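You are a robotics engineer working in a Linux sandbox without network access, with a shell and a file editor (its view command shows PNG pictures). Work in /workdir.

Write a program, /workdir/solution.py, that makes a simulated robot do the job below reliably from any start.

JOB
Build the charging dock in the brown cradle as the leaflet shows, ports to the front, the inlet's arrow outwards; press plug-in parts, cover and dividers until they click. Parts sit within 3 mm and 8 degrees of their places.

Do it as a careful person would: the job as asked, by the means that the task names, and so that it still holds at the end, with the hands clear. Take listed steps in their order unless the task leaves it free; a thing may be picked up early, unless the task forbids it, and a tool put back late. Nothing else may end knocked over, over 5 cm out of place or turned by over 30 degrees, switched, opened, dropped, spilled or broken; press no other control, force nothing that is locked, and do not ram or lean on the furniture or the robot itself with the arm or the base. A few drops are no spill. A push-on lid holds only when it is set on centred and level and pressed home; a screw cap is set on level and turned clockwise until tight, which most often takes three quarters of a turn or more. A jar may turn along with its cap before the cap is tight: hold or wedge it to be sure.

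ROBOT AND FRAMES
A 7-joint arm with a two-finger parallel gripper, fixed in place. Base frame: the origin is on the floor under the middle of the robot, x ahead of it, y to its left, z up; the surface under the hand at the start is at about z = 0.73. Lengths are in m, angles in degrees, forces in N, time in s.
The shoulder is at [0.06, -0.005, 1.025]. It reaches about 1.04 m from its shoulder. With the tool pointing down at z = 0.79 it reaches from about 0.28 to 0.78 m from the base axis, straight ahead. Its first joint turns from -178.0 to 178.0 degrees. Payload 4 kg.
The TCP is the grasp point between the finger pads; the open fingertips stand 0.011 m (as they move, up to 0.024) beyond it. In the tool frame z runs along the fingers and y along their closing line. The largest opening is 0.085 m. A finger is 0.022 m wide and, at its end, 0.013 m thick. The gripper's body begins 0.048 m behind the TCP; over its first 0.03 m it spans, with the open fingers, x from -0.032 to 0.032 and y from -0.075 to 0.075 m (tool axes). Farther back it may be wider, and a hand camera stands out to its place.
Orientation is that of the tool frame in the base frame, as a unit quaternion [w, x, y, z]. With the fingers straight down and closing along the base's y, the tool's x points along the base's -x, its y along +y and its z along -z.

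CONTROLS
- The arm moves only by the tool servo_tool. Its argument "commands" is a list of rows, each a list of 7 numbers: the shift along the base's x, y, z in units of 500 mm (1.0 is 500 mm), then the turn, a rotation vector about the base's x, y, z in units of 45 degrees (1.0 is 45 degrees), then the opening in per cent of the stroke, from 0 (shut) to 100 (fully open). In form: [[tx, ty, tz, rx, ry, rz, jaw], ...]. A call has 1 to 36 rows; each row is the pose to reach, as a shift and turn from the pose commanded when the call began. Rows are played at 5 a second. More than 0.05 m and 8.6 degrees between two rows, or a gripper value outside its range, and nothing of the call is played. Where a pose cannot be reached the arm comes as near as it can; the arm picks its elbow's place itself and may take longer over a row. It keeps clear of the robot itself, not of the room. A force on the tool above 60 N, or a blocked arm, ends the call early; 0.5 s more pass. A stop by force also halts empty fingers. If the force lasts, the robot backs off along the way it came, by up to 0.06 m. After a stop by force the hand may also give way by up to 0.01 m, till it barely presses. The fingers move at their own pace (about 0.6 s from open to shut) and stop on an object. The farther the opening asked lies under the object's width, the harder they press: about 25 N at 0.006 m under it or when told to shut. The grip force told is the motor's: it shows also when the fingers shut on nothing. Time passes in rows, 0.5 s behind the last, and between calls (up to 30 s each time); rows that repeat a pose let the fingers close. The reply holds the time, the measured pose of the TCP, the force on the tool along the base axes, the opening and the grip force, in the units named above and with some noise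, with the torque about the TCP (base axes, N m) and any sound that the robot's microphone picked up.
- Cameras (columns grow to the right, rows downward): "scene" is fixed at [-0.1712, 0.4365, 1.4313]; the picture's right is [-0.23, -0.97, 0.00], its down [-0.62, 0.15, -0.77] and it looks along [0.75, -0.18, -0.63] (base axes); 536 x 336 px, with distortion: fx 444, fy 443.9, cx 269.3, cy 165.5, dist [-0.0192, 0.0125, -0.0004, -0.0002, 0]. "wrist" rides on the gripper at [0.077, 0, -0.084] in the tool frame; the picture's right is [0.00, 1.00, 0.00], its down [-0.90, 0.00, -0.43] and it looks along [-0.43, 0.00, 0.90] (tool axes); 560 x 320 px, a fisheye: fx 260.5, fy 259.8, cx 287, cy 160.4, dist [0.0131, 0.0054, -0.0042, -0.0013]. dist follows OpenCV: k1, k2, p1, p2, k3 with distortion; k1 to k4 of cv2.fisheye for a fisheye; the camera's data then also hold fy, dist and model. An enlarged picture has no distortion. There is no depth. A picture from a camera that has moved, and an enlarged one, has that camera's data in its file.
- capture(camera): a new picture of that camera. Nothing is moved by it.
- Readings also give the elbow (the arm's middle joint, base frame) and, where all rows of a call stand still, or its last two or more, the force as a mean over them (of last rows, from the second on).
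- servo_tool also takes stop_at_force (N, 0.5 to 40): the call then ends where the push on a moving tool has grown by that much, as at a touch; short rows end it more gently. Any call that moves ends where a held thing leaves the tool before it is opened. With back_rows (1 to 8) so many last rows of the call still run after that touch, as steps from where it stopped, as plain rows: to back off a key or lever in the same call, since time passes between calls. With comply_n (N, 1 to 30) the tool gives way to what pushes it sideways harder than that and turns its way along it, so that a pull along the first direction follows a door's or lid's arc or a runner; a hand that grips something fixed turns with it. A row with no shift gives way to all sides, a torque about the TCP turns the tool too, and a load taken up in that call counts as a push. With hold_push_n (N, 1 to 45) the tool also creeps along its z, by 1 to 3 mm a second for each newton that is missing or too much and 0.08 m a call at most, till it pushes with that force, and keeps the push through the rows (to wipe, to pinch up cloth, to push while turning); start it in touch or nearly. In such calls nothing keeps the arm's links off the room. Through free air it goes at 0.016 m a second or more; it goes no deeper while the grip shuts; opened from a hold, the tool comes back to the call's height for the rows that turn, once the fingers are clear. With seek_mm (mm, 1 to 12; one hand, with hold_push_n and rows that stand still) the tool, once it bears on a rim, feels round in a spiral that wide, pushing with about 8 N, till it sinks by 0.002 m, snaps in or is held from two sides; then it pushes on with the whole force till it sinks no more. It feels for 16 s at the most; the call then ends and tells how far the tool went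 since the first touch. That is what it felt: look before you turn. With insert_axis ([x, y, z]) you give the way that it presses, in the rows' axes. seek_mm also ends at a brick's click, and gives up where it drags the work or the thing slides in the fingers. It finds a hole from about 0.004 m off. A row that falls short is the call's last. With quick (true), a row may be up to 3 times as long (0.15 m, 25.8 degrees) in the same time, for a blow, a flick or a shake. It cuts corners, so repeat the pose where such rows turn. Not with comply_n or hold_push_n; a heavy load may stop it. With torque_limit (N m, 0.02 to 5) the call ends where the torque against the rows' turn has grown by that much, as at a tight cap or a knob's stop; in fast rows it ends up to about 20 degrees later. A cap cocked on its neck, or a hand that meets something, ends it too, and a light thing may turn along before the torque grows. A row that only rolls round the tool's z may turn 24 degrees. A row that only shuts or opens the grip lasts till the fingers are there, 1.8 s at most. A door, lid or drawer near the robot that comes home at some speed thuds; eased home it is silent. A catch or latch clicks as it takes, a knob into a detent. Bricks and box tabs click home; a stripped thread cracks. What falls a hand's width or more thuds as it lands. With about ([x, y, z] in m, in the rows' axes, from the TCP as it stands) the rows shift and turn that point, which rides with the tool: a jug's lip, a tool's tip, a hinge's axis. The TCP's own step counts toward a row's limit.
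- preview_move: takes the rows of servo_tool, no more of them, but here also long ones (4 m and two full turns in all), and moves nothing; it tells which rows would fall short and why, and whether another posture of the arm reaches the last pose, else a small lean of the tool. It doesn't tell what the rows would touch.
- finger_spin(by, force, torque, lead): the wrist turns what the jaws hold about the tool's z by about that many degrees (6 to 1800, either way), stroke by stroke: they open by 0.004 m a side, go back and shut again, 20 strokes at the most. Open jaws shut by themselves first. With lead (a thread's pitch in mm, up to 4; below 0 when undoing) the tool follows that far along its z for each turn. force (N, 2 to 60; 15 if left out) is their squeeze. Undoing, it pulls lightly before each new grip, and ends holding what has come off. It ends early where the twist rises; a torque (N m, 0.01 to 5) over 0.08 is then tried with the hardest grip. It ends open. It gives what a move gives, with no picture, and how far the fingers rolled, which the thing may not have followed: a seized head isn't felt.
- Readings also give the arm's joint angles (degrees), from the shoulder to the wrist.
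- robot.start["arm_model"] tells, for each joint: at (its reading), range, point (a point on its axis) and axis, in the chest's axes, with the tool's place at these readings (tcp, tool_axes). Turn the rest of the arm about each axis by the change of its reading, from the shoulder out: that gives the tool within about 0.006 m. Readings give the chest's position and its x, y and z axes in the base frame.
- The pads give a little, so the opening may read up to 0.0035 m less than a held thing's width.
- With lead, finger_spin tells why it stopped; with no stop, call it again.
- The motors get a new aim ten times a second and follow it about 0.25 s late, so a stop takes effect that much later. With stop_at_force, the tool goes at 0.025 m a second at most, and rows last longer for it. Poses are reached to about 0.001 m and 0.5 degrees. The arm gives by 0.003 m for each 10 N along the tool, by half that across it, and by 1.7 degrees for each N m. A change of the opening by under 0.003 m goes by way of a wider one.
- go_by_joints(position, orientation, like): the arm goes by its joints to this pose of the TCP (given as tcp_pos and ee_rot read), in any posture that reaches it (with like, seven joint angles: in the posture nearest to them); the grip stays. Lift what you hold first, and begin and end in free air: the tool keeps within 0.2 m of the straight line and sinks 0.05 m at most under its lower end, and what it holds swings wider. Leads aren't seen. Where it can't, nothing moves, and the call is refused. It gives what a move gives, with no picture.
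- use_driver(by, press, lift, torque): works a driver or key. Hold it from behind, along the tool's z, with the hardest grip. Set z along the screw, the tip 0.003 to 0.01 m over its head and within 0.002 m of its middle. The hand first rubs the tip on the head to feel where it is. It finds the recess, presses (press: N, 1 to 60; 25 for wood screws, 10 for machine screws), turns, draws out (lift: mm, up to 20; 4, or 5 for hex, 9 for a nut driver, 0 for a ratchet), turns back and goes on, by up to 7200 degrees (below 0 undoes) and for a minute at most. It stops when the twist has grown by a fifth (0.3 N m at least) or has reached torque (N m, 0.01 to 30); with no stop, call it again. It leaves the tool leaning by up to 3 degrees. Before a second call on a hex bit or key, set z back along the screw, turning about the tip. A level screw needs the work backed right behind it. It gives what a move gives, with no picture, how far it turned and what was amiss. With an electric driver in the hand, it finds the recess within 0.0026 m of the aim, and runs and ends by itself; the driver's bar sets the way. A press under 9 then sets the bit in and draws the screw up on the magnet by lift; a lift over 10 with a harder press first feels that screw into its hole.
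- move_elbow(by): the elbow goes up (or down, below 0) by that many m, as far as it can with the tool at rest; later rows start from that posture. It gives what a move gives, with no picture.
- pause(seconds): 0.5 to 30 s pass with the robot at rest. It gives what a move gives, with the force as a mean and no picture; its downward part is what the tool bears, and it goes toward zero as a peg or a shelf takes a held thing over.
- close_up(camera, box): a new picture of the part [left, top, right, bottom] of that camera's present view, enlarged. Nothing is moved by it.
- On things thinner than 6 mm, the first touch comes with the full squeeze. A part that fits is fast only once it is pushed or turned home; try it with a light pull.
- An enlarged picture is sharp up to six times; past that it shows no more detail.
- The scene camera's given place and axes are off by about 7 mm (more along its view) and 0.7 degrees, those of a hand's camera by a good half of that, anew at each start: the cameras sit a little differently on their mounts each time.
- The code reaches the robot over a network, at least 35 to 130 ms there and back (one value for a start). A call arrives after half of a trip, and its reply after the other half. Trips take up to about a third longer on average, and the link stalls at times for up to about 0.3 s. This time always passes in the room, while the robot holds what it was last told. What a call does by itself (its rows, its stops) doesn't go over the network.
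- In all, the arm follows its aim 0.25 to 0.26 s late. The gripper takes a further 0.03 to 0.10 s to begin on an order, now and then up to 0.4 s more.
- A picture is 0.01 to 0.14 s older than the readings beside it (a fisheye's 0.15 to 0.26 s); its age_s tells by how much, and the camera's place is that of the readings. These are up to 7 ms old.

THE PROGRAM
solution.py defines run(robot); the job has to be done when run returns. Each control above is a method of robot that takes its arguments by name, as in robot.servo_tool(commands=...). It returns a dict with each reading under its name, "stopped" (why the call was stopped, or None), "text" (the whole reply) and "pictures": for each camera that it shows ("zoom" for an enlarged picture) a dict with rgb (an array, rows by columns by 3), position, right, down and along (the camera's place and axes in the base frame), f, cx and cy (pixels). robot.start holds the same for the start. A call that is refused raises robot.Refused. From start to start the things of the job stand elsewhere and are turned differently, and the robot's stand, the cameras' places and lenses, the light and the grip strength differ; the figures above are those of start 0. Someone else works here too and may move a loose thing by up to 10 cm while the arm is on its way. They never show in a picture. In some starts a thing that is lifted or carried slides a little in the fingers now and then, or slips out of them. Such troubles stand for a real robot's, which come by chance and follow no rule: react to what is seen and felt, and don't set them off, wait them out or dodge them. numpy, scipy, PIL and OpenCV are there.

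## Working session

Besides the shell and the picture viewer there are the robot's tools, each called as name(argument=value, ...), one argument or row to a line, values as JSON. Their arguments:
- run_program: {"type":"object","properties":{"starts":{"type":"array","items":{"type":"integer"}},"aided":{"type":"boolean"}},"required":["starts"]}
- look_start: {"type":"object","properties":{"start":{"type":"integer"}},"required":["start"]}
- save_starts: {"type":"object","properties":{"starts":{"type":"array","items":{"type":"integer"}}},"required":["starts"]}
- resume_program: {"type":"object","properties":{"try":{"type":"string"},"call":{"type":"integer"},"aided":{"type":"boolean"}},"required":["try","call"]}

Start 0 reads:
t: 0.0
tcp_pos: [0.5153, 0.1726, 1.0015]
ee_rot: [0.0, 0.0, 1.0, 0.0]
ft_force: [0.4, -0.1, 0.7]
moment: [0.01, -0.03, -0.01]
width: 0.0855
gripper_force: 0.0
joint angles: [-2.3, 31.3, -38.5, 79.6, 19.5, 75.7, 143.1]
elbow: [0.2758, -0.0161, 1.3856]
chest position: [0.0001, 0.0002, 1.0247]
chest axes: [[1.0, -0.0002, 0.0], [0.0002, 1.0, 0.0], [0.0, 0.0, 1.0]]
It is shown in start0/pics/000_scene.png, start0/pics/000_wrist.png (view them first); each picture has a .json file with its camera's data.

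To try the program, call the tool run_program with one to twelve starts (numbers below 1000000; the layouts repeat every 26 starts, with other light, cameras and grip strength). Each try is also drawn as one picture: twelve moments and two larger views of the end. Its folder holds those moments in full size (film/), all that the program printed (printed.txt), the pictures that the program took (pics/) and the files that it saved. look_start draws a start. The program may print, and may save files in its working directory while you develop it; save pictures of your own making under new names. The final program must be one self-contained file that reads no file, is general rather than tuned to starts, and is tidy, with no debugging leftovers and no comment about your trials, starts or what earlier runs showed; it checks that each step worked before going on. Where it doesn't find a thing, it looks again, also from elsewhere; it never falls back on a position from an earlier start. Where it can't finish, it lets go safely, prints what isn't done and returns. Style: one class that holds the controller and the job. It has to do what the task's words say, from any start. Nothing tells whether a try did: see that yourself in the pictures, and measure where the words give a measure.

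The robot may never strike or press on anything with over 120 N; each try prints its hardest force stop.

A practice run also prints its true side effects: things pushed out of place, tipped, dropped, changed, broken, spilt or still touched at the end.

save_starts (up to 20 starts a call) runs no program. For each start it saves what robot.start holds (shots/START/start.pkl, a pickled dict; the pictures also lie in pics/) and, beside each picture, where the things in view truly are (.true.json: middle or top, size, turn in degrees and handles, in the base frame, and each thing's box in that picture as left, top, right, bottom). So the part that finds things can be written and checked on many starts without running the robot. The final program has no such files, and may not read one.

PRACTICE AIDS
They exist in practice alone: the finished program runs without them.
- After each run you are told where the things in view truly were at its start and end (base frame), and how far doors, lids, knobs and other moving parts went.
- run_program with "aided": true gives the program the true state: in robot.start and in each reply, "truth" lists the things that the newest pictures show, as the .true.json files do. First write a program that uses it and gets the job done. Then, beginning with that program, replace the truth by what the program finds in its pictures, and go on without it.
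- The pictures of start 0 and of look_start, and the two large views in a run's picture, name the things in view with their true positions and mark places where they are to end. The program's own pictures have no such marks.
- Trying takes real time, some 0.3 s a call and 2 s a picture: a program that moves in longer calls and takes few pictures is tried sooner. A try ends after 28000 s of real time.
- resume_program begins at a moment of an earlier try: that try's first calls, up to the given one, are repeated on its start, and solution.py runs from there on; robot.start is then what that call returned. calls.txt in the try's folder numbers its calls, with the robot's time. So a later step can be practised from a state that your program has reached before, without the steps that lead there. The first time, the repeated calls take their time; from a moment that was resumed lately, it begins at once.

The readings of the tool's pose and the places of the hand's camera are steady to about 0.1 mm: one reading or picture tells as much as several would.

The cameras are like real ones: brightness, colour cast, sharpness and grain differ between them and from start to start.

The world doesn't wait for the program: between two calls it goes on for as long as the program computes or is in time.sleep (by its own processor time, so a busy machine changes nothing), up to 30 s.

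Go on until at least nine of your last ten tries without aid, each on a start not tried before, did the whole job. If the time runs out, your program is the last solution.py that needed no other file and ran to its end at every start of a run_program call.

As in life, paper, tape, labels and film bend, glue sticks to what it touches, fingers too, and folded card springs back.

```bash
cd /workdir; ls -laR . | head -50; cat start0/pics/*.json; nproc; free -g
```

```text
.:
total 16
drwxr-xr-x  4 agent agent 4096 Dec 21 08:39 .
drwxr-xr-x 22 root  root  4096 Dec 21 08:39 ..
drwxr-xr-x  2 agent agent 4096 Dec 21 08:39 pics
drwxr-xr-x  3 agent agent 4096 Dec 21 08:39 start0

./pics:
total 8
drwxr-xr-x 2 agent agent 4096 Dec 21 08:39 .
drwxr-xr-x 4 agent agent 4096 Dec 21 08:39 ..

./start0:
total 12
drwxr-xr-x 3 agent agent 4096 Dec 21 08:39 .
drwxr-xr-x 4 agent agent 4096 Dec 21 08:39 ..
drwxr-xr-x 2 agent agent 4096 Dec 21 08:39 pics

./start0/pics:
total 568
drwxr-xr-x 2 agent agent   4096 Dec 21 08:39 .
drwxr-xr-x 3 agent agent   4096 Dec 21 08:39 ..
-rw-r--r-- 1 agent agent    278 Jan  1  1970 000_scene.json
-rw-r--r-- 1 agent agent 283357 Jan  1  1970 000_scene.png
-rw-r--r-- 1 agent agent    274 Jan  1  1970 000_wrist.json
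-rw-r--r-- 1 agent agent 277810 Jan  1  1970 000_wrist.png
{"position": [-0.1712, 0.4365, 1.4313], "right": [-0.2331, -0.9725, 0.0], "down": [-0.6173, 0.148, -0.7727], "along": [0.7514, -0.1801, -0.6348], "f": 444.0, "cx": 269.3, "cy": 165.5, "fy": 443.9, "dist": [-0.0192, 0.0125, -0.0004, -0.0002, 0], "model": "radial", "age_s": 0.07}{"position": [0.4383, 0.1725, 1.0871], "right": [0.0001, 1.0, -0.0002], "down": [0.9019, -0.0001, 0.4318], "along": [0.4318, -0.0002, -0.9019], "f": 260.5, "cx": 287.0, "cy": 160.4, "fy": 259.8, "dist": [0.0131, 0.0054, -0.0042, -0.0013], "model": "fisheye", "age_s": 0.219}2
               total        used        free      shared  buff/cache   available
Mem:               3           0           3           0           0           3
Swap:              0           0           0
```

View /workdir/start0/pics/000_scene.png

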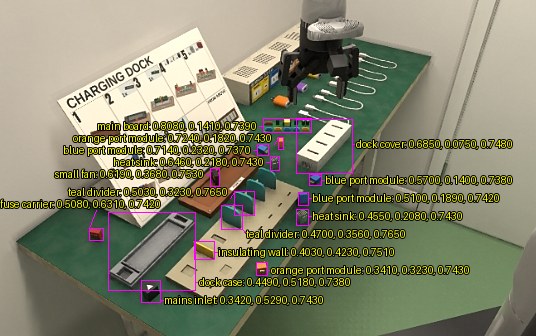

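View /workdir/start0/pics/000_wrist.png

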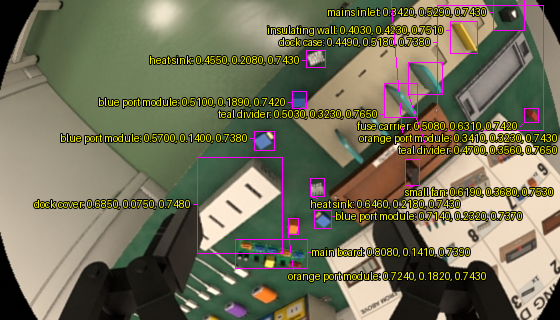

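save_starts(
  starts=[0,1,2,3,4,5,6,7,8,9,10,11,12,13,14,15,16,17,18,19],
)

```text
shots/0: start.pkl, pics/000_scene.true.json, pics/000_wrist.true.json
shots/1: start.pkl, pics/000_scene.true.json, pics/000_wrist.true.json
shots/2: start.pkl, pics/000_scene.true.json, pics/000_wrist.true.json
shots/3: start.pkl, pics/000_scene.true.json, pics/000_wrist.true.json
shots/4: start.pkl, pics/000_scene.true.json, pics/000_wrist.true.json
shots/5: start.pkl, pics/000_scene.true.json, pics/000_wrist.true.json
shots/6: start.pkl, pics/000_scene.true.json, pics/000_wrist.true.json
shots/7: start.pkl, pics/000_scene.true.json, pics/000_wrist.true.json
shots/8: start.pkl, pics/000_scene.true.json, pics/000_wrist.true.json
shots/9: start.pkl, pics/000_scene.true.json, pics/000_wrist.true.json
shots/10: start.pkl, pics/000_scene.true.json, pics/000_wrist.true.json
shots/11: start.pkl, pics/000_scene.true.json, pics/000_wrist.true.json
shots/12: start.pkl, pics/000_scene.true.json, pics/000_wrist.true.json
shots/13: start.pkl, pics/000_scene.true.json, pics/000_wrist.true.json
shots/14: start.pkl, pics/000_scene.true.json, pics/000_wrist.true.json
shots/15: start.pkl, pics/000_scene.true.json, pics/000_wrist.true.json
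shots/16: start.pkl, pics/000_scene.true.json, pics/000_wrist.true.json
shots/17: start.pkl, pics/000_scene.true.json, pics/000_wrist.true.json
shots/18: start.pkl, pics/000_scene.true.json, pics/000_wrist.true.json
shots/19: start.pkl, pics/000_scene.true.json, pics/000_wrist.true.json
```

look_start(
  start=1,
)

```text
t: 0.0
tcp_pos: [0.3617, 0.2853, 1.0112]
ee_rot: [0.0, 0.0, 1.0, 0.0]
ft_force: [0.1, -0.2, 0.5]
moment: [-0.01, -0.01, 0.02]
width: 0.0853
gripper_force: 0.1
joint angles: [37.4, 16.9, -7.7, 93.3, 2.4, 70.0, 134.5]
elbow: [0.158, 0.0699, 1.4276]
chest position: [0.0001, 0.0001, 1.0247]
chest axes: [[1.0, 0.0004, 0.0], [-0.0004, 1.0, 0.0], [0.0, 0.0, 1.0]]
pictures: runs/002_start1/pics/000_scene.png, runs/002_start1/pics/000_wrist.png
```

```bash
cd /workdir; ls -R shots/0 runs; cat shots/0/pics/000_scene.true.json; echo; python3 -c "
import pickle
s=pickle.load(open('shots/0/start.pkl','rb'))
for k,v in s.items():
    if k=='pictures':
        for c,p in v.items():
            print(c,{a:(b if a!='rgb' else b.shape) for a,b in p.items()})
    else: print(k,v)
"; python3 -V; pip list 2>/dev/null
```

```text
runs:
002_start1

runs/002_start1:
pics

runs/002_start1/pics:
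000_scene.json
000_scene.png
000_wrist.json
000_wrist.png

shots/0:
pics
start.pkl

shots/0/pics:
000_scene.json
000_scene.png
000_scene.true.json
000_wrist.json
000_wrist.png
000_wrist.true.json
{"time_s": 0.0, "things": [{"name": "dock case", "centre": [0.449, 0.518, 0.738], "size": [0.188, 0.058, 0.017], "yaw": -45.0, "tilt": 0, "foot_top_z": [0.73, 0.747], "box": [108, 212, 195, 290]}, {"name": "main board", "centre": [0.808, 0.141, 0.739], "size": [0.13, 0.046, 0.018], "yaw": -104.0, "tilt": 0, "foot_top_z": [0.73, 0.748], "box": [263, 118, 311, 132]}, {"name": "mains inlet", "centre": [0.342, 0.529, 0.743], "size": [0.019, 0.024, 0.026], "yaw": -143.0, "tilt": 0, "foot_top_z": [0.73, 0.756], "box": [141, 280, 160, 302]}, {"name": "insulating wall", "centre": [0.403, 0.423, 0.751], "size": [0.003, 0.046, 0.033], "yaw": -45.0, "tilt": 0, "foot_top_z": [0.735, 0.768], "box": [194, 241, 214, 259]}, {"name": "small fan", "centre": [0.619, 0.368, 0.753], "size": [0.01, 0.03, 0.03], "yaw": -80.0, "tilt": 0, "foot_top_z": [0.738, 0.768], "box": [210, 168, 219, 186]}, {"name": "fuse carrier", "centre": [0.508, 0.631, 0.742], "size": [0.022, 0.011, 0.025], "yaw": -118.0, "tilt": 0, "foot_top_z": [0.73, 0.755], "box": [89, 228, 103, 240]}, {"name": "heat sink", "centre": [0.646, 0.218, 0.743], "size": [0.018, 0.014, 0.027], "yaw": -82.0, "tilt": 0, "foot_top_z": [0.73, 0.757], "box": [270, 156, 279, 170]}, {"name": "heat sink", "centre": [0.455, 0.208, 0.743], "size": [0.018, 0.014, 0.027], "yaw": -66.0, "tilt": 0, "foot_top_z": [0.73, 0.757], "box": [296, 209, 308, 225]}, {"name": "blue port module", "centre": [0.51, 0.189, 0.742], "size": [0.018, 0.016, 0.026], "yaw": 91.0, "tilt": 23, "foot_top_z": [0.727, 0.758], "box": [298, 192, 308, 205]}, {"name": "orange port module",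 "centre": [0.341, 0.323, 0.743], "size": [0.018, 0.016, 0.026], "yaw": -94.0, "tilt": 1, "foot_top_z": [0.73, 0.756], "box": [256, 262, 267, 275]}, {"name": "blue port module", "centre": [0.57, 0.14, 0.738], "size": [0.018, 0.016, 0.026], "yaw": 34.0, "tilt": 90, "foot_top_z": [0.73, 0.746], "box": [309, 174, 321, 185]}, {"name": "blue port module", "centre": [0.714, 0.232, 0.737], "size": [0.018, 0.016, 0.026], "yaw": 140.0, "tilt": 78, "foot_top_z": [0.727, 0.748], "box": [257, 144, 268, 155]}, {"name": "orange port module", "centre": [0.724, 0.182, 0.743], "size": [0.018, 0.016, 0.026], "yaw": -11.0, "tilt": 1, "foot_top_z": [0.73, 0.756], "box": [278, 137, 283, 149]}, {"name": "dock cover", "centre": [0.685, 0.075, 0.748], "size": [0.188, 0.058, 0.036], "yaw": 133.0, "tilt": 0, "foot_top_z": [0.73, 0.766], "box": [296, 119, 352, 173]}, {"name": "teal divider", "centre": [0.47, 0.356, 0.765], "size": [0.005, 0.046, 0.054], "yaw": -45.0, "tilt": 0, "foot_top_z": [0.738, 0.792], "box": [221, 205, 242, 229]}, {"name": "teal divider", "centre": [0.503, 0.323, 0.765], "size": [0.005, 0.046, 0.054], "yaw": -45.0, "tilt": 0, "foot_top_z": [0.738, 0.792], "box": [234, 191, 254, 215]}]}
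stopped None
text t: 0.0
tcp_pos: [0.5153, 0.1726, 1.0015]
ee_rot: [0.0, 0.0, 1.0, 0.0]
ft_force: [0.4, -0.1, 0.7]
moment: [0.01, -0.03, -0.01]
width: 0.0855
gripper_force: 0.0
joint angles: [-2.3, 31.3, -38.5, 79.6, 19.5, 75.7, 143.1]
elbow: [0.2758, -0.0161, 1.3856]
chest position: [0.0001, 0.0002, 1.0247]
chest axes: [[1.0, -0.0002, 0.0], [0.0002, 1.0, 0.0], [0.0, 0.0, 1.0]]
t 0.0
tcp_pos [0.5153, 0.1726, 1.0015]
ee_rot [0.0, 0.0, 1.0, 0.0]
ft_force [0.4, -0.1, 0.7]
moment [0.01, -0.03, -0.01]
width 0.0855
gripper_force 0.0
joint angles [-2.3, 31.3, -38.5, 79.6, 19.5, 75.7, 143.1]
elbow [0.2758, -0.0161, 1.3856]
chest position [0.0001, 0.0002, 1.0247]
chest axes [[1.0, -0.0002, 0.0], [0.0002, 1.0, 0.0], [0.0, 0.0, 1.0]]
scene {'position': array([-0.1712,  0.4365,  1.4313]), 'right': array([-0.2331, -0.9725,  0.    ]), 'down': array([-0.6173,  0.148 , -0.7727]), 'along': array([ 0.7514, -0.1801, -0.6348]), 'f': 444.0, 'cx': 269.3, 'cy': 165.5, 'fy': 443.9, 'dist': array([-0.0192,  0.0125, -0.0004, -0.0002,  0.    ]), 'model': 'radial', 'age_s': 0.07, 'rgb': (336, 536, 3)}
wrist {'position': array([0.4383, 0.1725, 1.0871]), 'right': array([ 1.e-04,  1.e+00, -2.e-04]), 'down': array([ 9.019e-01, -1.000e-04,  4.318e-01]), 'along': array([ 4.318e-01, -2.000e-04, -9.019e-01]), 'f': 260.5, 'cx': 287.0, 'cy': 160.4, 'fy': 259.8, 'dist': array([ 0.0131,  0.0054, -0.0042, -0.0013]), 'model': 'fisheye', 'age_s': 0.219, 'rgb': (320, 560, 3)}
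arm_model {'at': [-2.35, 31.32, -38.53, 79.63, 19.52, 75.74, 143.11], 'range': [[-175.0, 175.0], [-126.0, 126.0], [-175.0, 175.0], [2.0, 145.0], [-175.0, 175.0], [-117.0, 117.0], [-175.0, 175.0]], 'point': [[0.06, 0.0, -0.1284], [0.0598, -0.0054, 0.0], [0.1688, -0.0162, 0.1797], [0.2749, -0.0156, 0.3615], [0.4333, 0.1108, 0.3122], [0.5153, 0.1725, 0.2862], [0.5152, 0.1727, 0.1187]], 'axis': [[0.0, 0.0, 1.0], [0.0409, 0.9992, 0.0], [-0.5194, 0.0213, -0.8543], [-0.4997, 0.8034, 0.3239], [-0.7753, -0.5816, 0.2462], [-0.6, 0.8, 0.0], [-0.0001, 0.0, 1.0]], 'slides': [False, False, False, False, False, False, False], 'tcp': [0.5153, 0.1727, -0.0233], 'tool_axes': [[-1.0, 0.0003, -0.0001], [0.0003, 1.0, 0.0], [0.0001, 0.0, -1.0]]}
Python 3.13.15
```

View /workdir/runs/002_start1/pics/000_scene.png

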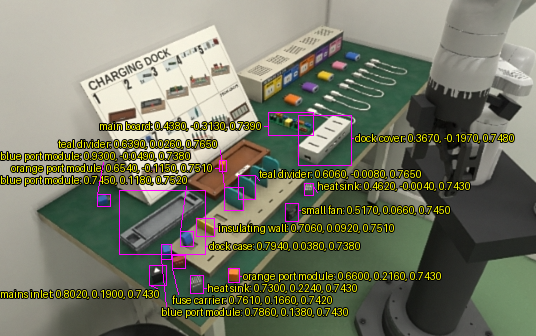

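```bash
cd /workdir; cat > solution.py <<'EOF'
import numpy as np, cv2
def run(robot):
    def save(n, r):
        p=r['pictures']['zoom']
        print(n, p['rgb'].shape, {k:v for k,v in p.items() if k!='rgb'}, r['t'] if 't' in r else None)
        cv2.imwrite(n+'.png', p['rgb'][:,:,::-1])
    save('z0', robot.close_up(camera='scene', box=[50,20,270,230]))
    save('z1', robot.close_up(camera='scene', box=[60,80,160,170]))
    save('z2', robot.close_up(camera='scene', box=[130,40,230,120]))
    save('z3', robot.close_up(camera='scene', box=[90,140,200,230]))
    save('z4', robot.close_up(camera='scene', box=[160,90,260,180]))
    save('z5', robot.close_up(camera='scene', box=[180,140,300,230]))
    save('z6', robot.close_up(camera='scene', box=[90,200,230,310]))
    save('z7', robot.close_up(camera='scene', box=[250,100,360,190]))
    save('z8', robot.close_up(camera='wrist', box=[320,140,560,320]))
    save('z9', robot.close_up(camera='wrist', box=[180,100,400,290]))
EOF
python3 - <<'EOF'
import json,glob
for s in range(20):
    t=json.load(open(f'/workdir/shots/{s}/pics/000_scene.true.json'))['things']
    w=json.load(open(f'/workdir/shots/{s}/pics/000_wrist.true.json'))['things']
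    d={(x['name'],tuple(x['centre'])):x for x in t+w}
    print('start',s,len(t),len(w),len(d))
    for x in d.values(): print('   ',x['name'],x['centre'],x['yaw'],x['tilt'],x['foot_top_z'], {k:v for k,v in x.items() if k not in('name','centre','yaw','tilt','foot_top_z','size','box')} or '')
    if s>6: break
EOF
```

```text
start 0 16 16 16
    dock case [0.449, 0.518, 0.738] -45.0 0 [0.73, 0.747] 
    main board [0.808, 0.141, 0.739] -104.0 0 [0.73, 0.748] 
    mains inlet [0.342, 0.529, 0.743] -143.0 0 [0.73, 0.756] 
    insulating wall [0.403, 0.423, 0.751] -45.0 0 [0.735, 0.768] 
    small fan [0.619, 0.368, 0.753] -80.0 0 [0.738, 0.768] 
    fuse carrier [0.508, 0.631, 0.742] -118.0 0 [0.73, 0.755] 
    heat sink [0.646, 0.218, 0.743] -82.0 0 [0.73, 0.757] 
    heat sink [0.455, 0.208, 0.743] -66.0 0 [0.73, 0.757] 
    blue port module [0.51, 0.189, 0.742] 91.0 23 [0.727, 0.758] 
    orange port module [0.341, 0.323, 0.743] -94.0 1 [0.73, 0.756] 
    blue port module [0.57, 0.14, 0.738] 34.0 90 [0.73, 0.746] 
    blue port module [0.714, 0.232, 0.737] 140.0 78 [0.727, 0.748] 
    orange port module [0.724, 0.182, 0.743] -11.0 1 [0.73, 0.756] 
    dock cover [0.685, 0.075, 0.748] 133.0 0 [0.73, 0.766] 
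    teal divider [0.47, 0.356, 0.765] -45.0 0 [0.738, 0.792] 
    teal divider [0.503, 0.323, 0.765] -45.0 0 [0.738, 0.792] 
start 1 16 16 16
    dock case [0.794, 0.038, 0.738] -139.0 0 [0.73, 0.747] 
    main board [0.438, -0.313, 0.739] -44.0 0 [0.73, 0.748] 
    mains inlet [0.802, 0.19, 0.743] 105.0 0 [0.73, 0.756] 
    insulating wall [0.706, 0.092, 0.751] -135.0 0 [0.735, 0.768] 
    small fan [0.517, 0.066, 0.745] 130.0 0 [0.73, 0.76] 
    fuse carrier [0.761, 0.166, 0.742] -167.0 0 [0.73, 0.755] 
    heat sink [0.73, 0.224, 0.743] 13.0 0 [0.73, 0.757] 
    heat sink [0.462, -0.004, 0.743] -14.0 0 [0.73, 0.757] 
    blue port module [0.745, 0.118, 0.752] 42.0 16 [0.738, 0.767] 
    orange port module [0.654, -0.115, 0.751] 75.0 1 [0.738, 0.764] 
    blue port module [0.93, -0.049, 0.738] 111.0 90 [0.73, 0.746] 
    blue port module [0.786, 0.138, 0.743] -79.0 12 [0.728, 0.757] 
    orange port module [0.66, 0.216, 0.743] -15.0 1 [0.73, 0.756] 
    dock cover [0.367, -0.197, 0.748] -135.0 0 [0.73, 0.766] 
    teal divider [0.639, 0.026, 0.765] -135.0 0 [0.738, 0.792] 
    teal divider [0.606, -0.008, 0.765] -135.0 0 [0.738, 0.792] 
start 2 16 16 16
    dock case [0.45, 0.528, 0.738] -49.0 0 [0.73, 0.747] 
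    main board [0.842, 0.175, 0.739] 39.0 0 [0.73, 0.748] 
    mains inlet [0.334, 0.519, 0.743] -179.0 0 [0.73, 0.756] 
    insulating wall [0.403, 0.423, 0.751] -45.0 0 [0.735, 0.768] 
    small fan [0.274, 0.452, 0.745] -102.0 0 [0.73, 0.76] 
    fuse carrier [0.599, 0.397, 0.751] 45.0 1 [0.738, 0.763] 
    heat sink [0.279, 0.507, 0.743] 167.0 0 [0.73, 0.757] 
    heat sink [0.467, 0.208, 0.743] -91.0 0 [0.73, 0.757] 
    blue port module [0.392, 0.364, 0.751] 135.0 4 [0.737, 0.765] 
    orange port module [0.388, 0.265, 0.743] 110.0 1 [0.73, 0.756] 
    blue port module [0.601, 0.179, 0.738] 62.0 90 [0.73, 0.746] 
    blue port module [0.582, 0.372, 0.745] 167.0 78 [0.735, 0.756] 
    orange port module [0.542, 0.129, 0.743] -165.0 1 [0.73, 0.756] 
    dock cover [0.684, 0.081, 0.748] 107.0 0 [0.73, 0.766] 
    teal divider [0.47, 0.356, 0.765] -45.0 0 [0.738, 0.792] 
    teal divider [0.503, 0.323, 0.765] -45.0 0 [0.738, 0.792] 
start 3 16 16 16
    dock case [0.438, 0.464, 0.738] -42.0 0 [0.73, 0.747] 
    main board [0.782, 0.071, 0.739] -84.0 0 [0.73, 0.748] 
    mains inlet [0.307, 0.433, 0.743] 124.0 0 [0.73, 0.756] 
    insulating wall [0.403, 0.352, 0.751] -45.0 0 [0.735, 0.768] 
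    small fan [0.572, 0.563, 0.745] 121.0 0 [0.73, 0.76] 
    fuse carrier [0.586, 0.334, 0.75] -68.0 0 [0.738, 0.763] 
    heat sink [0.397, 0.192, 0.743] 63.0 0 [0.73, 0.757] 
    heat sink [0.252, 0.346, 0.743] 92.0 0 [0.73, 0.757] 
    blue port module [0.475, 0.135, 0.737] 96.0 78 [0.727, 0.748] 
    orange port module [0.347, 0.253, 0.743] 125.0 1 [0.73, 0.756] 
    blue port module [0.352, 0.467, 0.738] 112.0 90 [0.73, 0.746] 
    blue port module [0.416, 0.397, 0.738] 43.0 90 [0.73, 0.746] 
    orange port module [0.554, 0.095, 0.739] 17.0 90 [0.73, 0.748] 
    dock cover [0.675, -0.004, 0.748] 142.0 0 [0.73, 0.766] 
    teal divider [0.47, 0.286, 0.765] -45.0 0 [0.738, 0.792] 
    teal divider [0.503, 0.252, 0.765] -45.0 0 [0.738, 0.792] 
start 4 16 16 16
    dock case [0.374, 0.588, 0.738] -49.0 0 [0.73, 0.747] 
    main board [0.78, 0.258, 0.739] 72.0 0 [0.73, 0.748] 
    mains inlet [0.442, 0.681, 0.743] -129.0 0 [0.73, 0.756] 
    insulating wall [0.332, 0.493, 0.751] -45.0 0 [0.735, 0.768] 
    small fan [0.3, 0.385, 0.745] -136.0 0 [0.73, 0.76] 
    fuse carrier [0.247, 0.435, 0.742] -38.0 0 [0.73, 0.755] 
    heat sink [0.19, 0.477, 0.743] 78.0 0 [0.73, 0.757] 
    heat sink [0.226, 0.561, 0.743] -97.0 0 [0.73, 0.757] 
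    blue port module [0.587, 0.391, 0.746] 127.0 90 [0.738, 0.754] 
    orange port module [0.35, 0.346, 0.743] -103.0 1 [0.73, 0.756] 
    blue port module [0.496, 0.446, 0.751] 26.0 1 [0.738, 0.764] 
    blue port module [0.478, 0.239, 0.739] -121.0 59 [0.725, 0.752] 
    orange port module [0.503, 0.181, 0.743] -115.0 1 [0.73, 0.756] 
    dock cover [0.628, 0.193, 0.748] 161.0 0 [0.73, 0.766] 
    teal divider [0.399, 0.427, 0.765] -45.0 0 [0.738, 0.792] 
    teal divider [0.432, 0.394, 0.765] -45.0 0 [0.738, 0.792] 
start 5 16 16 16
    dock case [0.31, 0.588, 0.738] -43.0 0 [0.73, 0.747] 
    main board [0.609, 0.209, 0.739] -54.0 0 [0.73, 0.748] 
    mains inlet [0.291, 0.531, 0.743] -135.0 0 [0.73, 0.756] 
    insulating wall [0.262, 0.494, 0.751] -45.0 0 [0.735, 0.768] 
    small fan [0.507, 0.247, 0.745] 111.0 0 [0.73, 0.76] 
    fuse carrier [0.163, 0.426, 0.742] -69.0 0 [0.73, 0.755] 
    heat sink [0.207, 0.383, 0.743] -131.0 0 [0.73, 0.757] 
    heat sink [0.338, 0.641, 0.743] 35.0 0 [0.73, 0.757] 
    blue port module [0.409, 0.464, 0.746] -177.0 90 [0.738, 0.754] 
    orange port module [0.249, 0.355, 0.743] 20.0 1 [0.73, 0.756] 
    blue port module [0.309, 0.301, 0.738] 98.0 90 [0.73, 0.746] 
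    blue port module [0.361, 0.261, 0.738] 78.0 90 [0.73, 0.746] 
    orange port module [0.622, 0.316, 0.743] 125.0 1 [0.73, 0.756] 
    dock cover [0.474, 0.163, 0.748] 130.0 0 [0.73, 0.766] 
    teal divider [0.328, 0.427, 0.765] -45.0 0 [0.738, 0.792] 
    teal divider [0.361, 0.394, 0.765] -45.0 0 [0.738, 0.792] 
start 6 16 16 16
    dock case [0.233, 0.738, 0.738] -47.0 0 [0.73, 0.747] 
    main board [0.571, 0.355, 0.739] -20.0 0 [0.73, 0.748] 
    mains inlet [0.286, 0.826, 0.743] 127.0 0 [0.73, 0.756] 
    insulating wall [0.191, 0.635, 0.751] -45.0 0 [0.735, 0.768] 
    small fan [0.231, 0.45, 0.745] 108.0 0 [0.73, 0.76] 
    fuse carrier [0.121, 0.725, 0.742] -58.0 0 [0.73, 0.755] 
    heat sink [0.067, 0.585, 0.743] -60.0 0 [0.73, 0.757] 
    heat sink [0.434, 0.452, 0.743] 73.0 0 [0.73, 0.757] 
    blue port module [0.07, 0.682, 0.738] -11.0 90 [0.73, 0.746] 
    orange port module [0.43, 0.274, 0.738] -120.0 90 [0.73, 0.746] 
    blue port module [0.389, 0.295, 0.737] 59.0 78 [0.727, 0.748] 
    blue port module [0.476, 0.419, 0.738] 95.0 90 [0.73, 0.746] 
    orange port module [0.532, 0.456, 0.743] 55.0 1 [0.73, 0.756] 
    dock cover [0.44, 0.347, 0.748] -45.0 0 [0.73, 0.766] 
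    teal divider [0.258, 0.568, 0.765] -45.0 0 [0.738, 0.792] 
    teal divider [0.291, 0.535, 0.765] -45.0 0 [0.738, 0.792] 
start 7 16 16 16
    dock case [0.103, 0.635, 0.738] 2.0 0 [0.73, 0.747] 
    main board [0.619, 0.678, 0.739] 81.0 0 [0.73, 0.748] 
    mains inlet [0.053, 0.728, 0.743] 61.0 0 [0.73, 0.756] 
    insulating wall [0.114, 0.527, 0.751] 1.0 0 [0.735, 0.768] 
    small fan [0.294, 0.624, 0.753] -41.0 0 [0.738, 0.768] 
    fuse carrier [-0.002, 0.539, 0.742] 146.0 0 [0.73, 0.755] 
    heat sink [0.124, 0.412, 0.743] 129.0 0 [0.73, 0.757] 
    heat sink [0.211, 0.63, 0.737] 11.0 90 [0.73, 0.744] 
    blue port module [0.009, 0.478, 0.737] 70.0 78 [0.727, 0.748] 
    orange port module [0.057, 0.576, 0.743] 151.0 1 [0.73, 0.756] 
    blue port module [0.45, 0.478, 0.738] 155.0 90 [0.73, 0.746] 
    blue port module [0.583, 0.467, 0.738] 95.0 90 [0.73, 0.746] 
    orange port module [0.529, 0.615, 0.743] 78.0 1 [0.73, 0.756] 
    dock cover [0.518, 0.522, 0.748] -1.0 0 [0.73, 0.766] 
    teal divider [0.208, 0.528, 0.765] 1.0 0 [0.738, 0.792] 
    teal divider [0.255, 0.529, 0.765] 1.0 0 [0.738, 0.792] 
```

run_program(
  starts=[0],
)

```text
start 0: the program ran to its end; ended at 1 s after 10 calls; force stops 0; side effects: none; picture: runs/003_start0/film.png
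truly, at the start (base frame, m): dock case middle [0.449, 0.518, 0.738], turned -45.0 degrees; main board middle [0.808, 0.141, 0.739], turned -104.0 degrees; mains inlet middle [0.342, 0.529, 0.743], turned -143.0 degrees; insulating wall middle [0.403, 0.423, 0.751], turned -45.0 degrees; small fan middle [0.619, 0.368, 0.753], turned -80.0 degrees; fuse carrier middle [0.508, 0.631, 0.742], turned -118.0 degrees; heat sink middle [0.646, 0.218, 0.743], turned -82.0 degrees; heat sink middle [0.455, 0.208, 0.743], turned -66.0 degrees; blue port module middle [0.51, 0.189, 0.742], turned 91.0 degrees; orange port module middle [0.341, 0.323, 0.743], turned -94.0 degrees; blue port module middle [0.57, 0.14, 0.738], turned 34.0 degrees; blue port module middle [0.714, 0.232, 0.737], turned 140.0 degrees; orange port module middle [0.724, 0.182, 0.743], turned -11.0 degrees; dock cover middle [0.685, 0.075, 0.748], turned 133.0 degrees; teal divider middle [0.47, 0.356, 0.765], turned -45.0 degrees; teal divider middle [0.503, 0.323, 0.765], turned -45.0 degrees
truly, at the end (base frame, m): dock case middle [0.449, 0.518, 0.738], turned -45.0 degrees; main board middle [0.808, 0.141, 0.739], turned -104.0 degrees; mains inlet middle [0.342, 0.529, 0.743], turned -143.0 degrees; insulating wall middle [0.403, 0.423, 0.751], turned -45.0 degrees; small fan middle [0.619, 0.368, 0.753], turned -80.0 degrees; fuse carrier middle [0.508, 0.631, 0.742], turned -118.0 degrees; heat sink middle [0.646, 0.218, 0.743], turned -82.0 degrees; heat sink middle [0.455, 0.208, 0.743], turned -66.0 degrees; blue port module middle [0.51, 0.189, 0.742], turned 91.0 degrees; orange port module middle [0.341, 0.323, 0.743], turned -94.0 degrees; blue port module middle [0.57, 0.14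, 0.738], turned 34.0 degrees; blue port module middle [0.714, 0.232, 0.737], turned 140.0 degrees; orange port module middle [0.724, 0.182, 0.743], turned -11.0 degrees; dock cover middle [0.685, 0.075, 0.748], turned 133.0 degrees; teal divider middle [0.47, 0.356, 0.765], turned -45.0 degrees; teal divider middle [0.503, 0.323, 0.765], turned -45.0 degrees
: array([-0.6173,  0.148 , -0.7727]), 'along': array([ 0.7514, -0.1801, -0.6348]), 'f': 698.2, 'cx': 439.1, 'cy': 229.8, 'age_s': 0.073} None
z1 (332, 536, 3) {'position': array([-0.1712,  0.4365,  1.4313]), 'right': array([-0.2331, -0.9725,  0.    ]), 'down': array([-0.6173,  0.148 , -0.7727]), 'along': array([ 0.7514, -0.1801, -0.6348]), 'f': 1630.3, 'cx': 854.5, 'cy': 315.0, 'age_s': 0.127} None
z2 (332, 536, 3) {'position': array([-0.1712,  0.4365,  1.4313]), 'right': array([-0.2331, -0.9725,  0.    ]), 'down': array([-0.6173,  0.148 , -0.7727]), 'along': array([ 0.7514, -0.1801, -0.6348]), 'f': 1834.5, 'cx': 637.7, 'cy': 519.9, 'age_s': 0.094} None
z3 (332, 536, 3) {'position': array([-0.1712,  0.4365,  1.4313]), 'right': array([-0.2331, -0.9725,  0.    ]), 'down': array([-0.6173,  0.148 , -0.7727]), 'along': array([ 0.7514, -0.1801, -0.6348]), 'f': 1631.8, 'cx': 725.7, 'cy': 93.7, 'age_s': 0.071} None
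z4 (332, 536, 3) {'position': array([-0.1712,  0.4365,  1.4313]), 'right': array([-0.2331, -0.9725,  0.    ]), 'down': array([-0.6173,  0.148 , -0.7727]), 'along': array([ 0.7514, -0.1801, -0.6348]), 'f': 1634.8, 'cx': 486.6, 'cy': 278.1, 'age_s': 0.115} None
z5 (332, 536, 3) {'position': array([-0.1712,  0.4365,  1.4313]), 'right': array([-0.2331, -0.9725,  0.    ]), 'down': array([-0.6173,  0.148 , -0.7727]), 'along': array([ 0.7514, -0.1801, -0.6348]), 'f': 1634.8, 'cx': 375.8, 'cy': 93.9, 'age_s': 0.082} None
z6 (332, 536, 3) {'position': array([-0.1712,  0.4365,  1.4313]), 'right': array([-0.2331, -0.9725,  0.    ]), 'down': array([-0.6173,  0.148 , -0.7727]), 'along': array([ 0.7514, -0.1801, -0.6348]), 'f': 1330.4, 'cx': 596.6, 'cy': -103.5, 'age_s': 0.116} None
z7 (332, 536, 3) {'position': array([-0.1712,  0.4365,  1.4313]), 'right': array([-0.2331, -0.9725,  0.    ]), 'down': array([-0.6173,  0.148 , -0.7727]), 'along': array([ 0.7514, -0.1801, -0.6348]), 'f': 1634.8, 'cx': 136.3, 'cy': 241.4, 'age_s': 0.083} None
z8 (560, 560, 3) {'position': array([0.4382, 0.1726, 1.0872]), 'right': array([-1.e-04,  1.e+00, -1.e-04]), 'down': array([9.019e-01, 1.000e-04, 4.319e-01]), 'along': array([ 4.319e-01, -1.000e-04, -9.019e-01]), 'f': 246.6, 'cx': 31.0, 'cy': 31.0, 'age_s': 0.243} None
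z9 (560, 560, 3) {'position': array([0.4382, 0.1726, 1.0871]), 'right': array([-1.e-04,  1.e+00, -1.e-04]), 'down': array([9.019e-01, 1.000e-04, 4.319e-01]), 'along': array([ 4.319e-01, -1.000e-04, -9.019e-01]), 'f': 570.4, 'cx': 271.2, 'cy': 185.8, 'age_s': 0.23} None
```

```bash
cd /workdir; ls -R runs/003_start0; cat runs/003_start0/calls.txt; mkdir -p tmp; cat > mont.py <<'EOF'
import sys, cv2, numpy as np
def mont(files, out, cols=2, scale=1.0):
    ims=[cv2.imread(f) if isinstance(f,str) else f for f in files]
    ims=[cv2.resize(i,None,fx=scale,fy=scale,interpolation=cv2.INTER_CUBIC if scale>1 else cv2.INTER_AREA) for i in ims]
    h=max(i.shape[0] for i in ims); w=max(i.shape[1] for i in ims)
    rows=(len(ims)+cols-1)//cols
    M=np.zeros((rows*h,cols*w,3),np.uint8)
    for k,i in enumerate(ims):
        M[k//cols*h:k//cols*h+i.shape[0],k%cols*w:k%cols*w+i.shape[1]]=i
    cv2.imwrite(out,M)
if __name__=='__main__':
    mont(sys.argv[4:],sys.argv[1],int(sys.argv[2]),float(sys.argv[3]))
EOF
cd runs/003_start0; python3 ../../mont.py ../../tmp/a.png 2 1.6 $(find . -name 'z[0-3].png'|sort);  python3 ../../mont.py ../../tmp/b.png 2 1.6 $(find . -name 'z[4-7].png'|sort);  python3 ../../mont.py ../../tmp/c.png 2 1.6 $(find . -name 'z[8-9].png'|sort)
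```

```text
runs/003_start0:
calls.txt
film
film.png
pics
printed.txt
solution.py
z0.png
z1.png
z2.png
z3.png
z4.png
z5.png
z6.png
z7.png
z8.png
z9.png

runs/003_start0/film:
00_0s.png
01_0s.png
02_0s.png
03_0s.png
04_0s.png
05_0s.png
06_1s.png
07_1s.png
08_1s.png
09_1s.png
10_1s.png
11_1s.png

runs/003_start0/pics:
000_scene.json
000_scene.png
000_wrist.json
000_wrist.png
001_zoom.json
001_zoom.png
002_zoom.json
002_zoom.png
003_zoom.json
003_zoom.png
004_zoom.json
004_zoom.png
005_zoom.json
005_zoom.png
006_zoom.json
006_zoom.png
007_zoom.json
007_zoom.png
008_zoom.json
008_zoom.png
009_zoom.json
009_zoom.png
010_zoom.json
010_zoom.png
1 0.1 s close_up
2 0.2 s close_up
3 0.3 s close_up
4 0.4 s close_up
5 0.5 s close_up
6 0.6 s close_up
7 0.7 s close_up
8 0.8 s close_up
9 0.9 s close_up
10 1.0 s close_up
```

View /workdir/tmp/a.png

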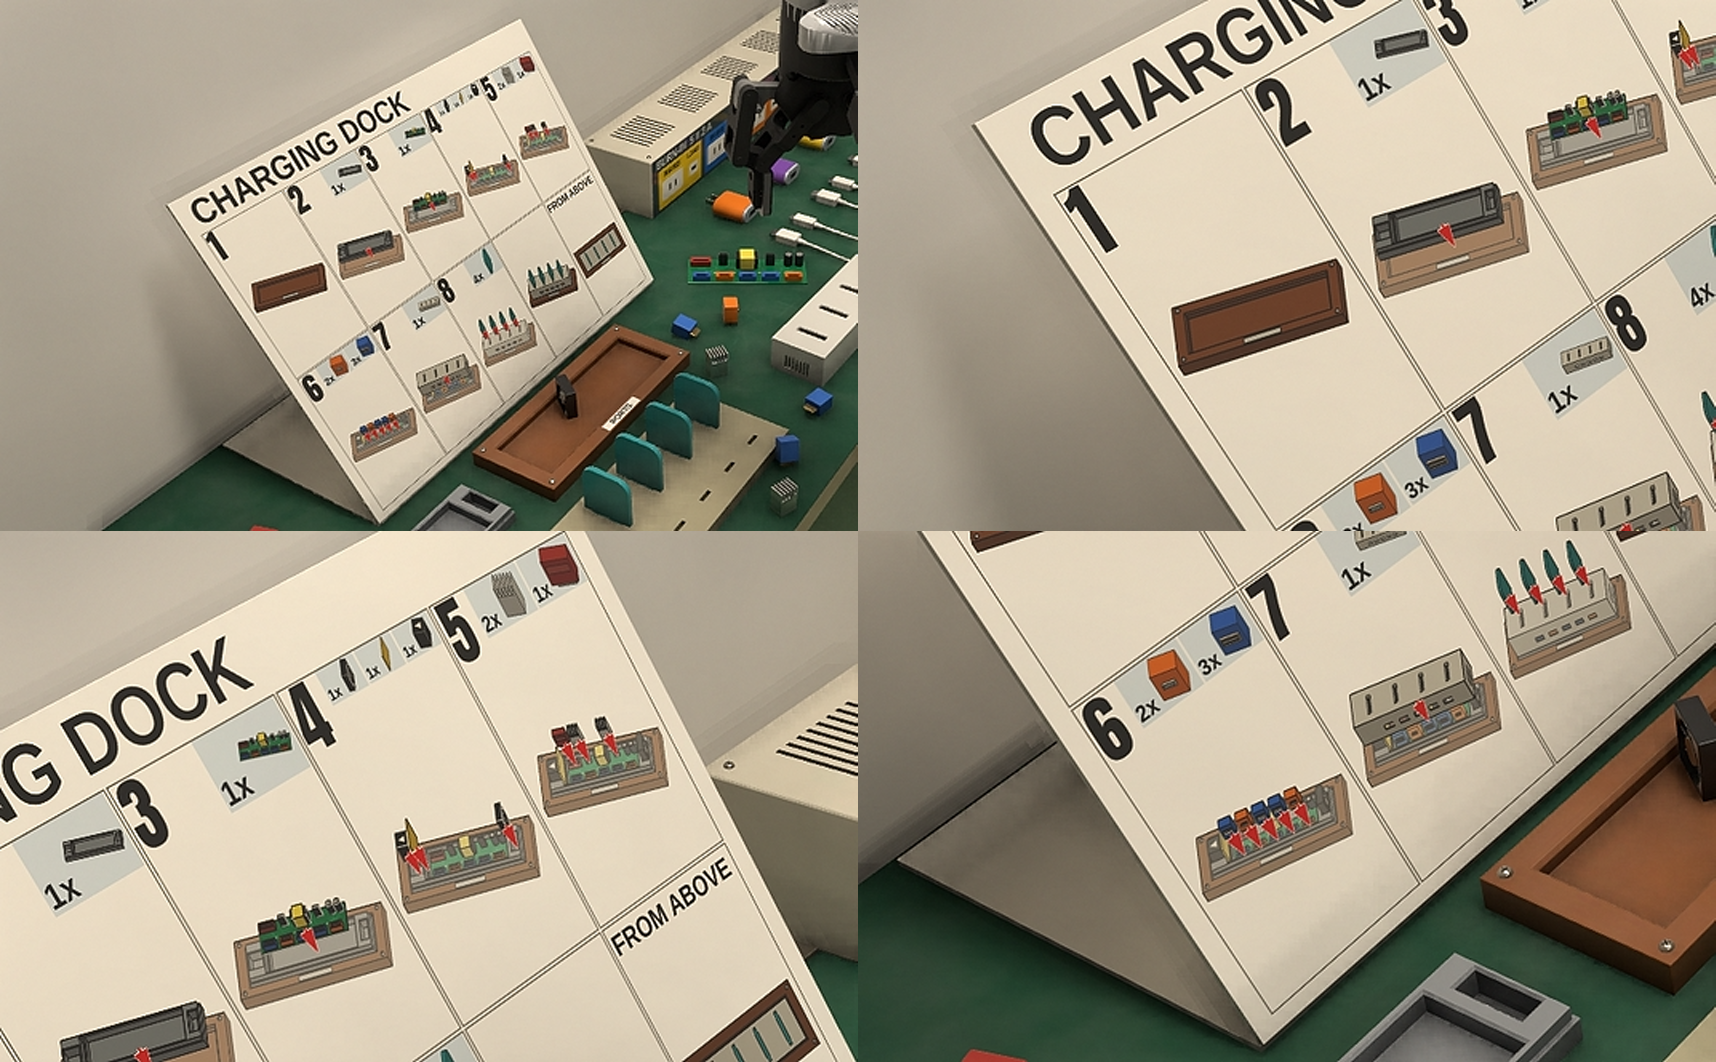

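View /workdir/tmp/b.png

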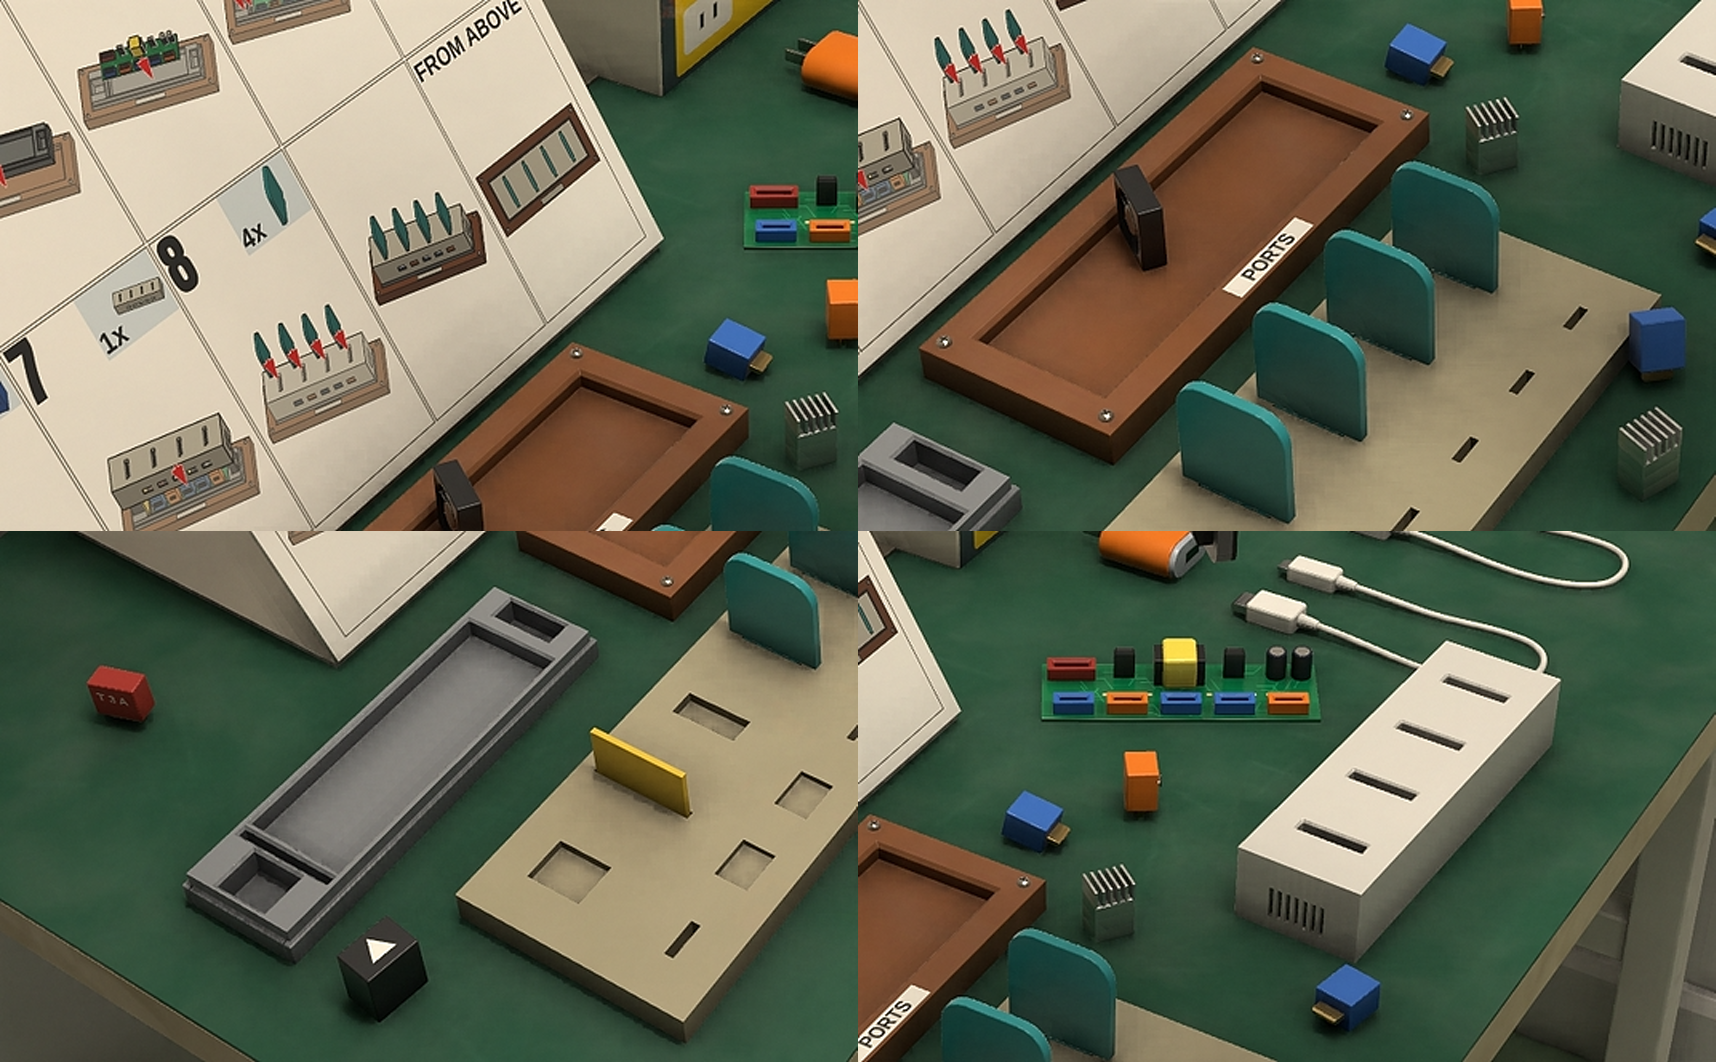

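View /workdir/tmp/c.png

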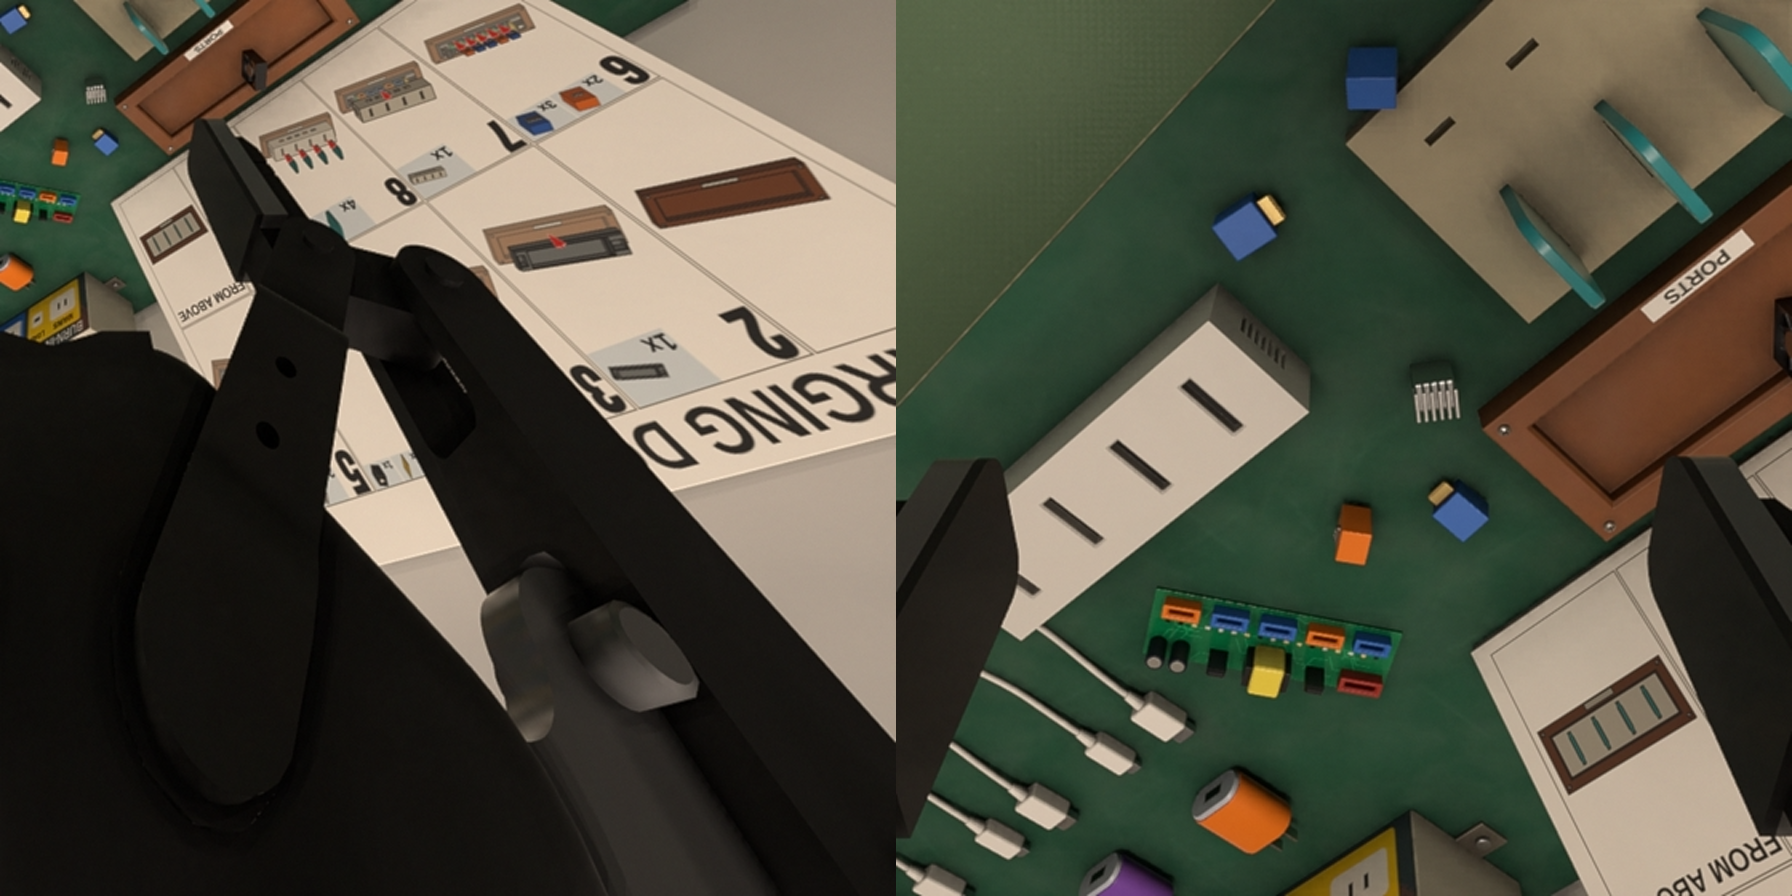

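```bash
cd /workdir; python3 mont.py tmp/a.png 3 1.1 $(for i in 0 1 2 3 4 5 6 7 8 9 10 11; do echo shots/$i/pics/000_scene.png; done); python3 mont.py tmp/b.png 3 1.1 $(for i in 12 13 14 15 16 17 18 19; do echo shots/$i/pics/000_scene.png; done); python3 -c "
import scipy, cv2, numpy, PIL; print(scipy.__version__, cv2.__version__, numpy.__version__, PIL.__version__)"; which gcc g++ cc; python3 -c "import matplotlib"; python3 -c "import torch";  python3 -c "import sklearn"; lscpu | head -20
```

```text
1.16.1 4.12.0 2.3.5 12.3.0which: no gcc in (/usr/local/sbin:/usr/local/bin:/usr/sbin:/usr/bin:/sbin:/bin)
which: no g++ in (/usr/local/sbin:/usr/local/bin:/usr/sbin:/usr/bin:/sbin:/bin)
which: no cc in (/usr/local/sbin:/usr/local/bin:/usr/sbin:/usr/bin:/sbin:/bin)
Traceback (most recent call last):
  File "<string>", line 1, in <module>
    import matplotlib
ModuleNotFoundError: No module named 'matplotlib'
Traceback (most recent call last):
  File "<string>", line 1, in <module>
    import torch
ModuleNotFoundError: No module named 'torch'
Traceback (most recent call last):
  File "<string>", line 1, in <module>
    import sklearn
ModuleNotFoundError: No module named 'sklearn'
bash: lscpu: command not found
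```

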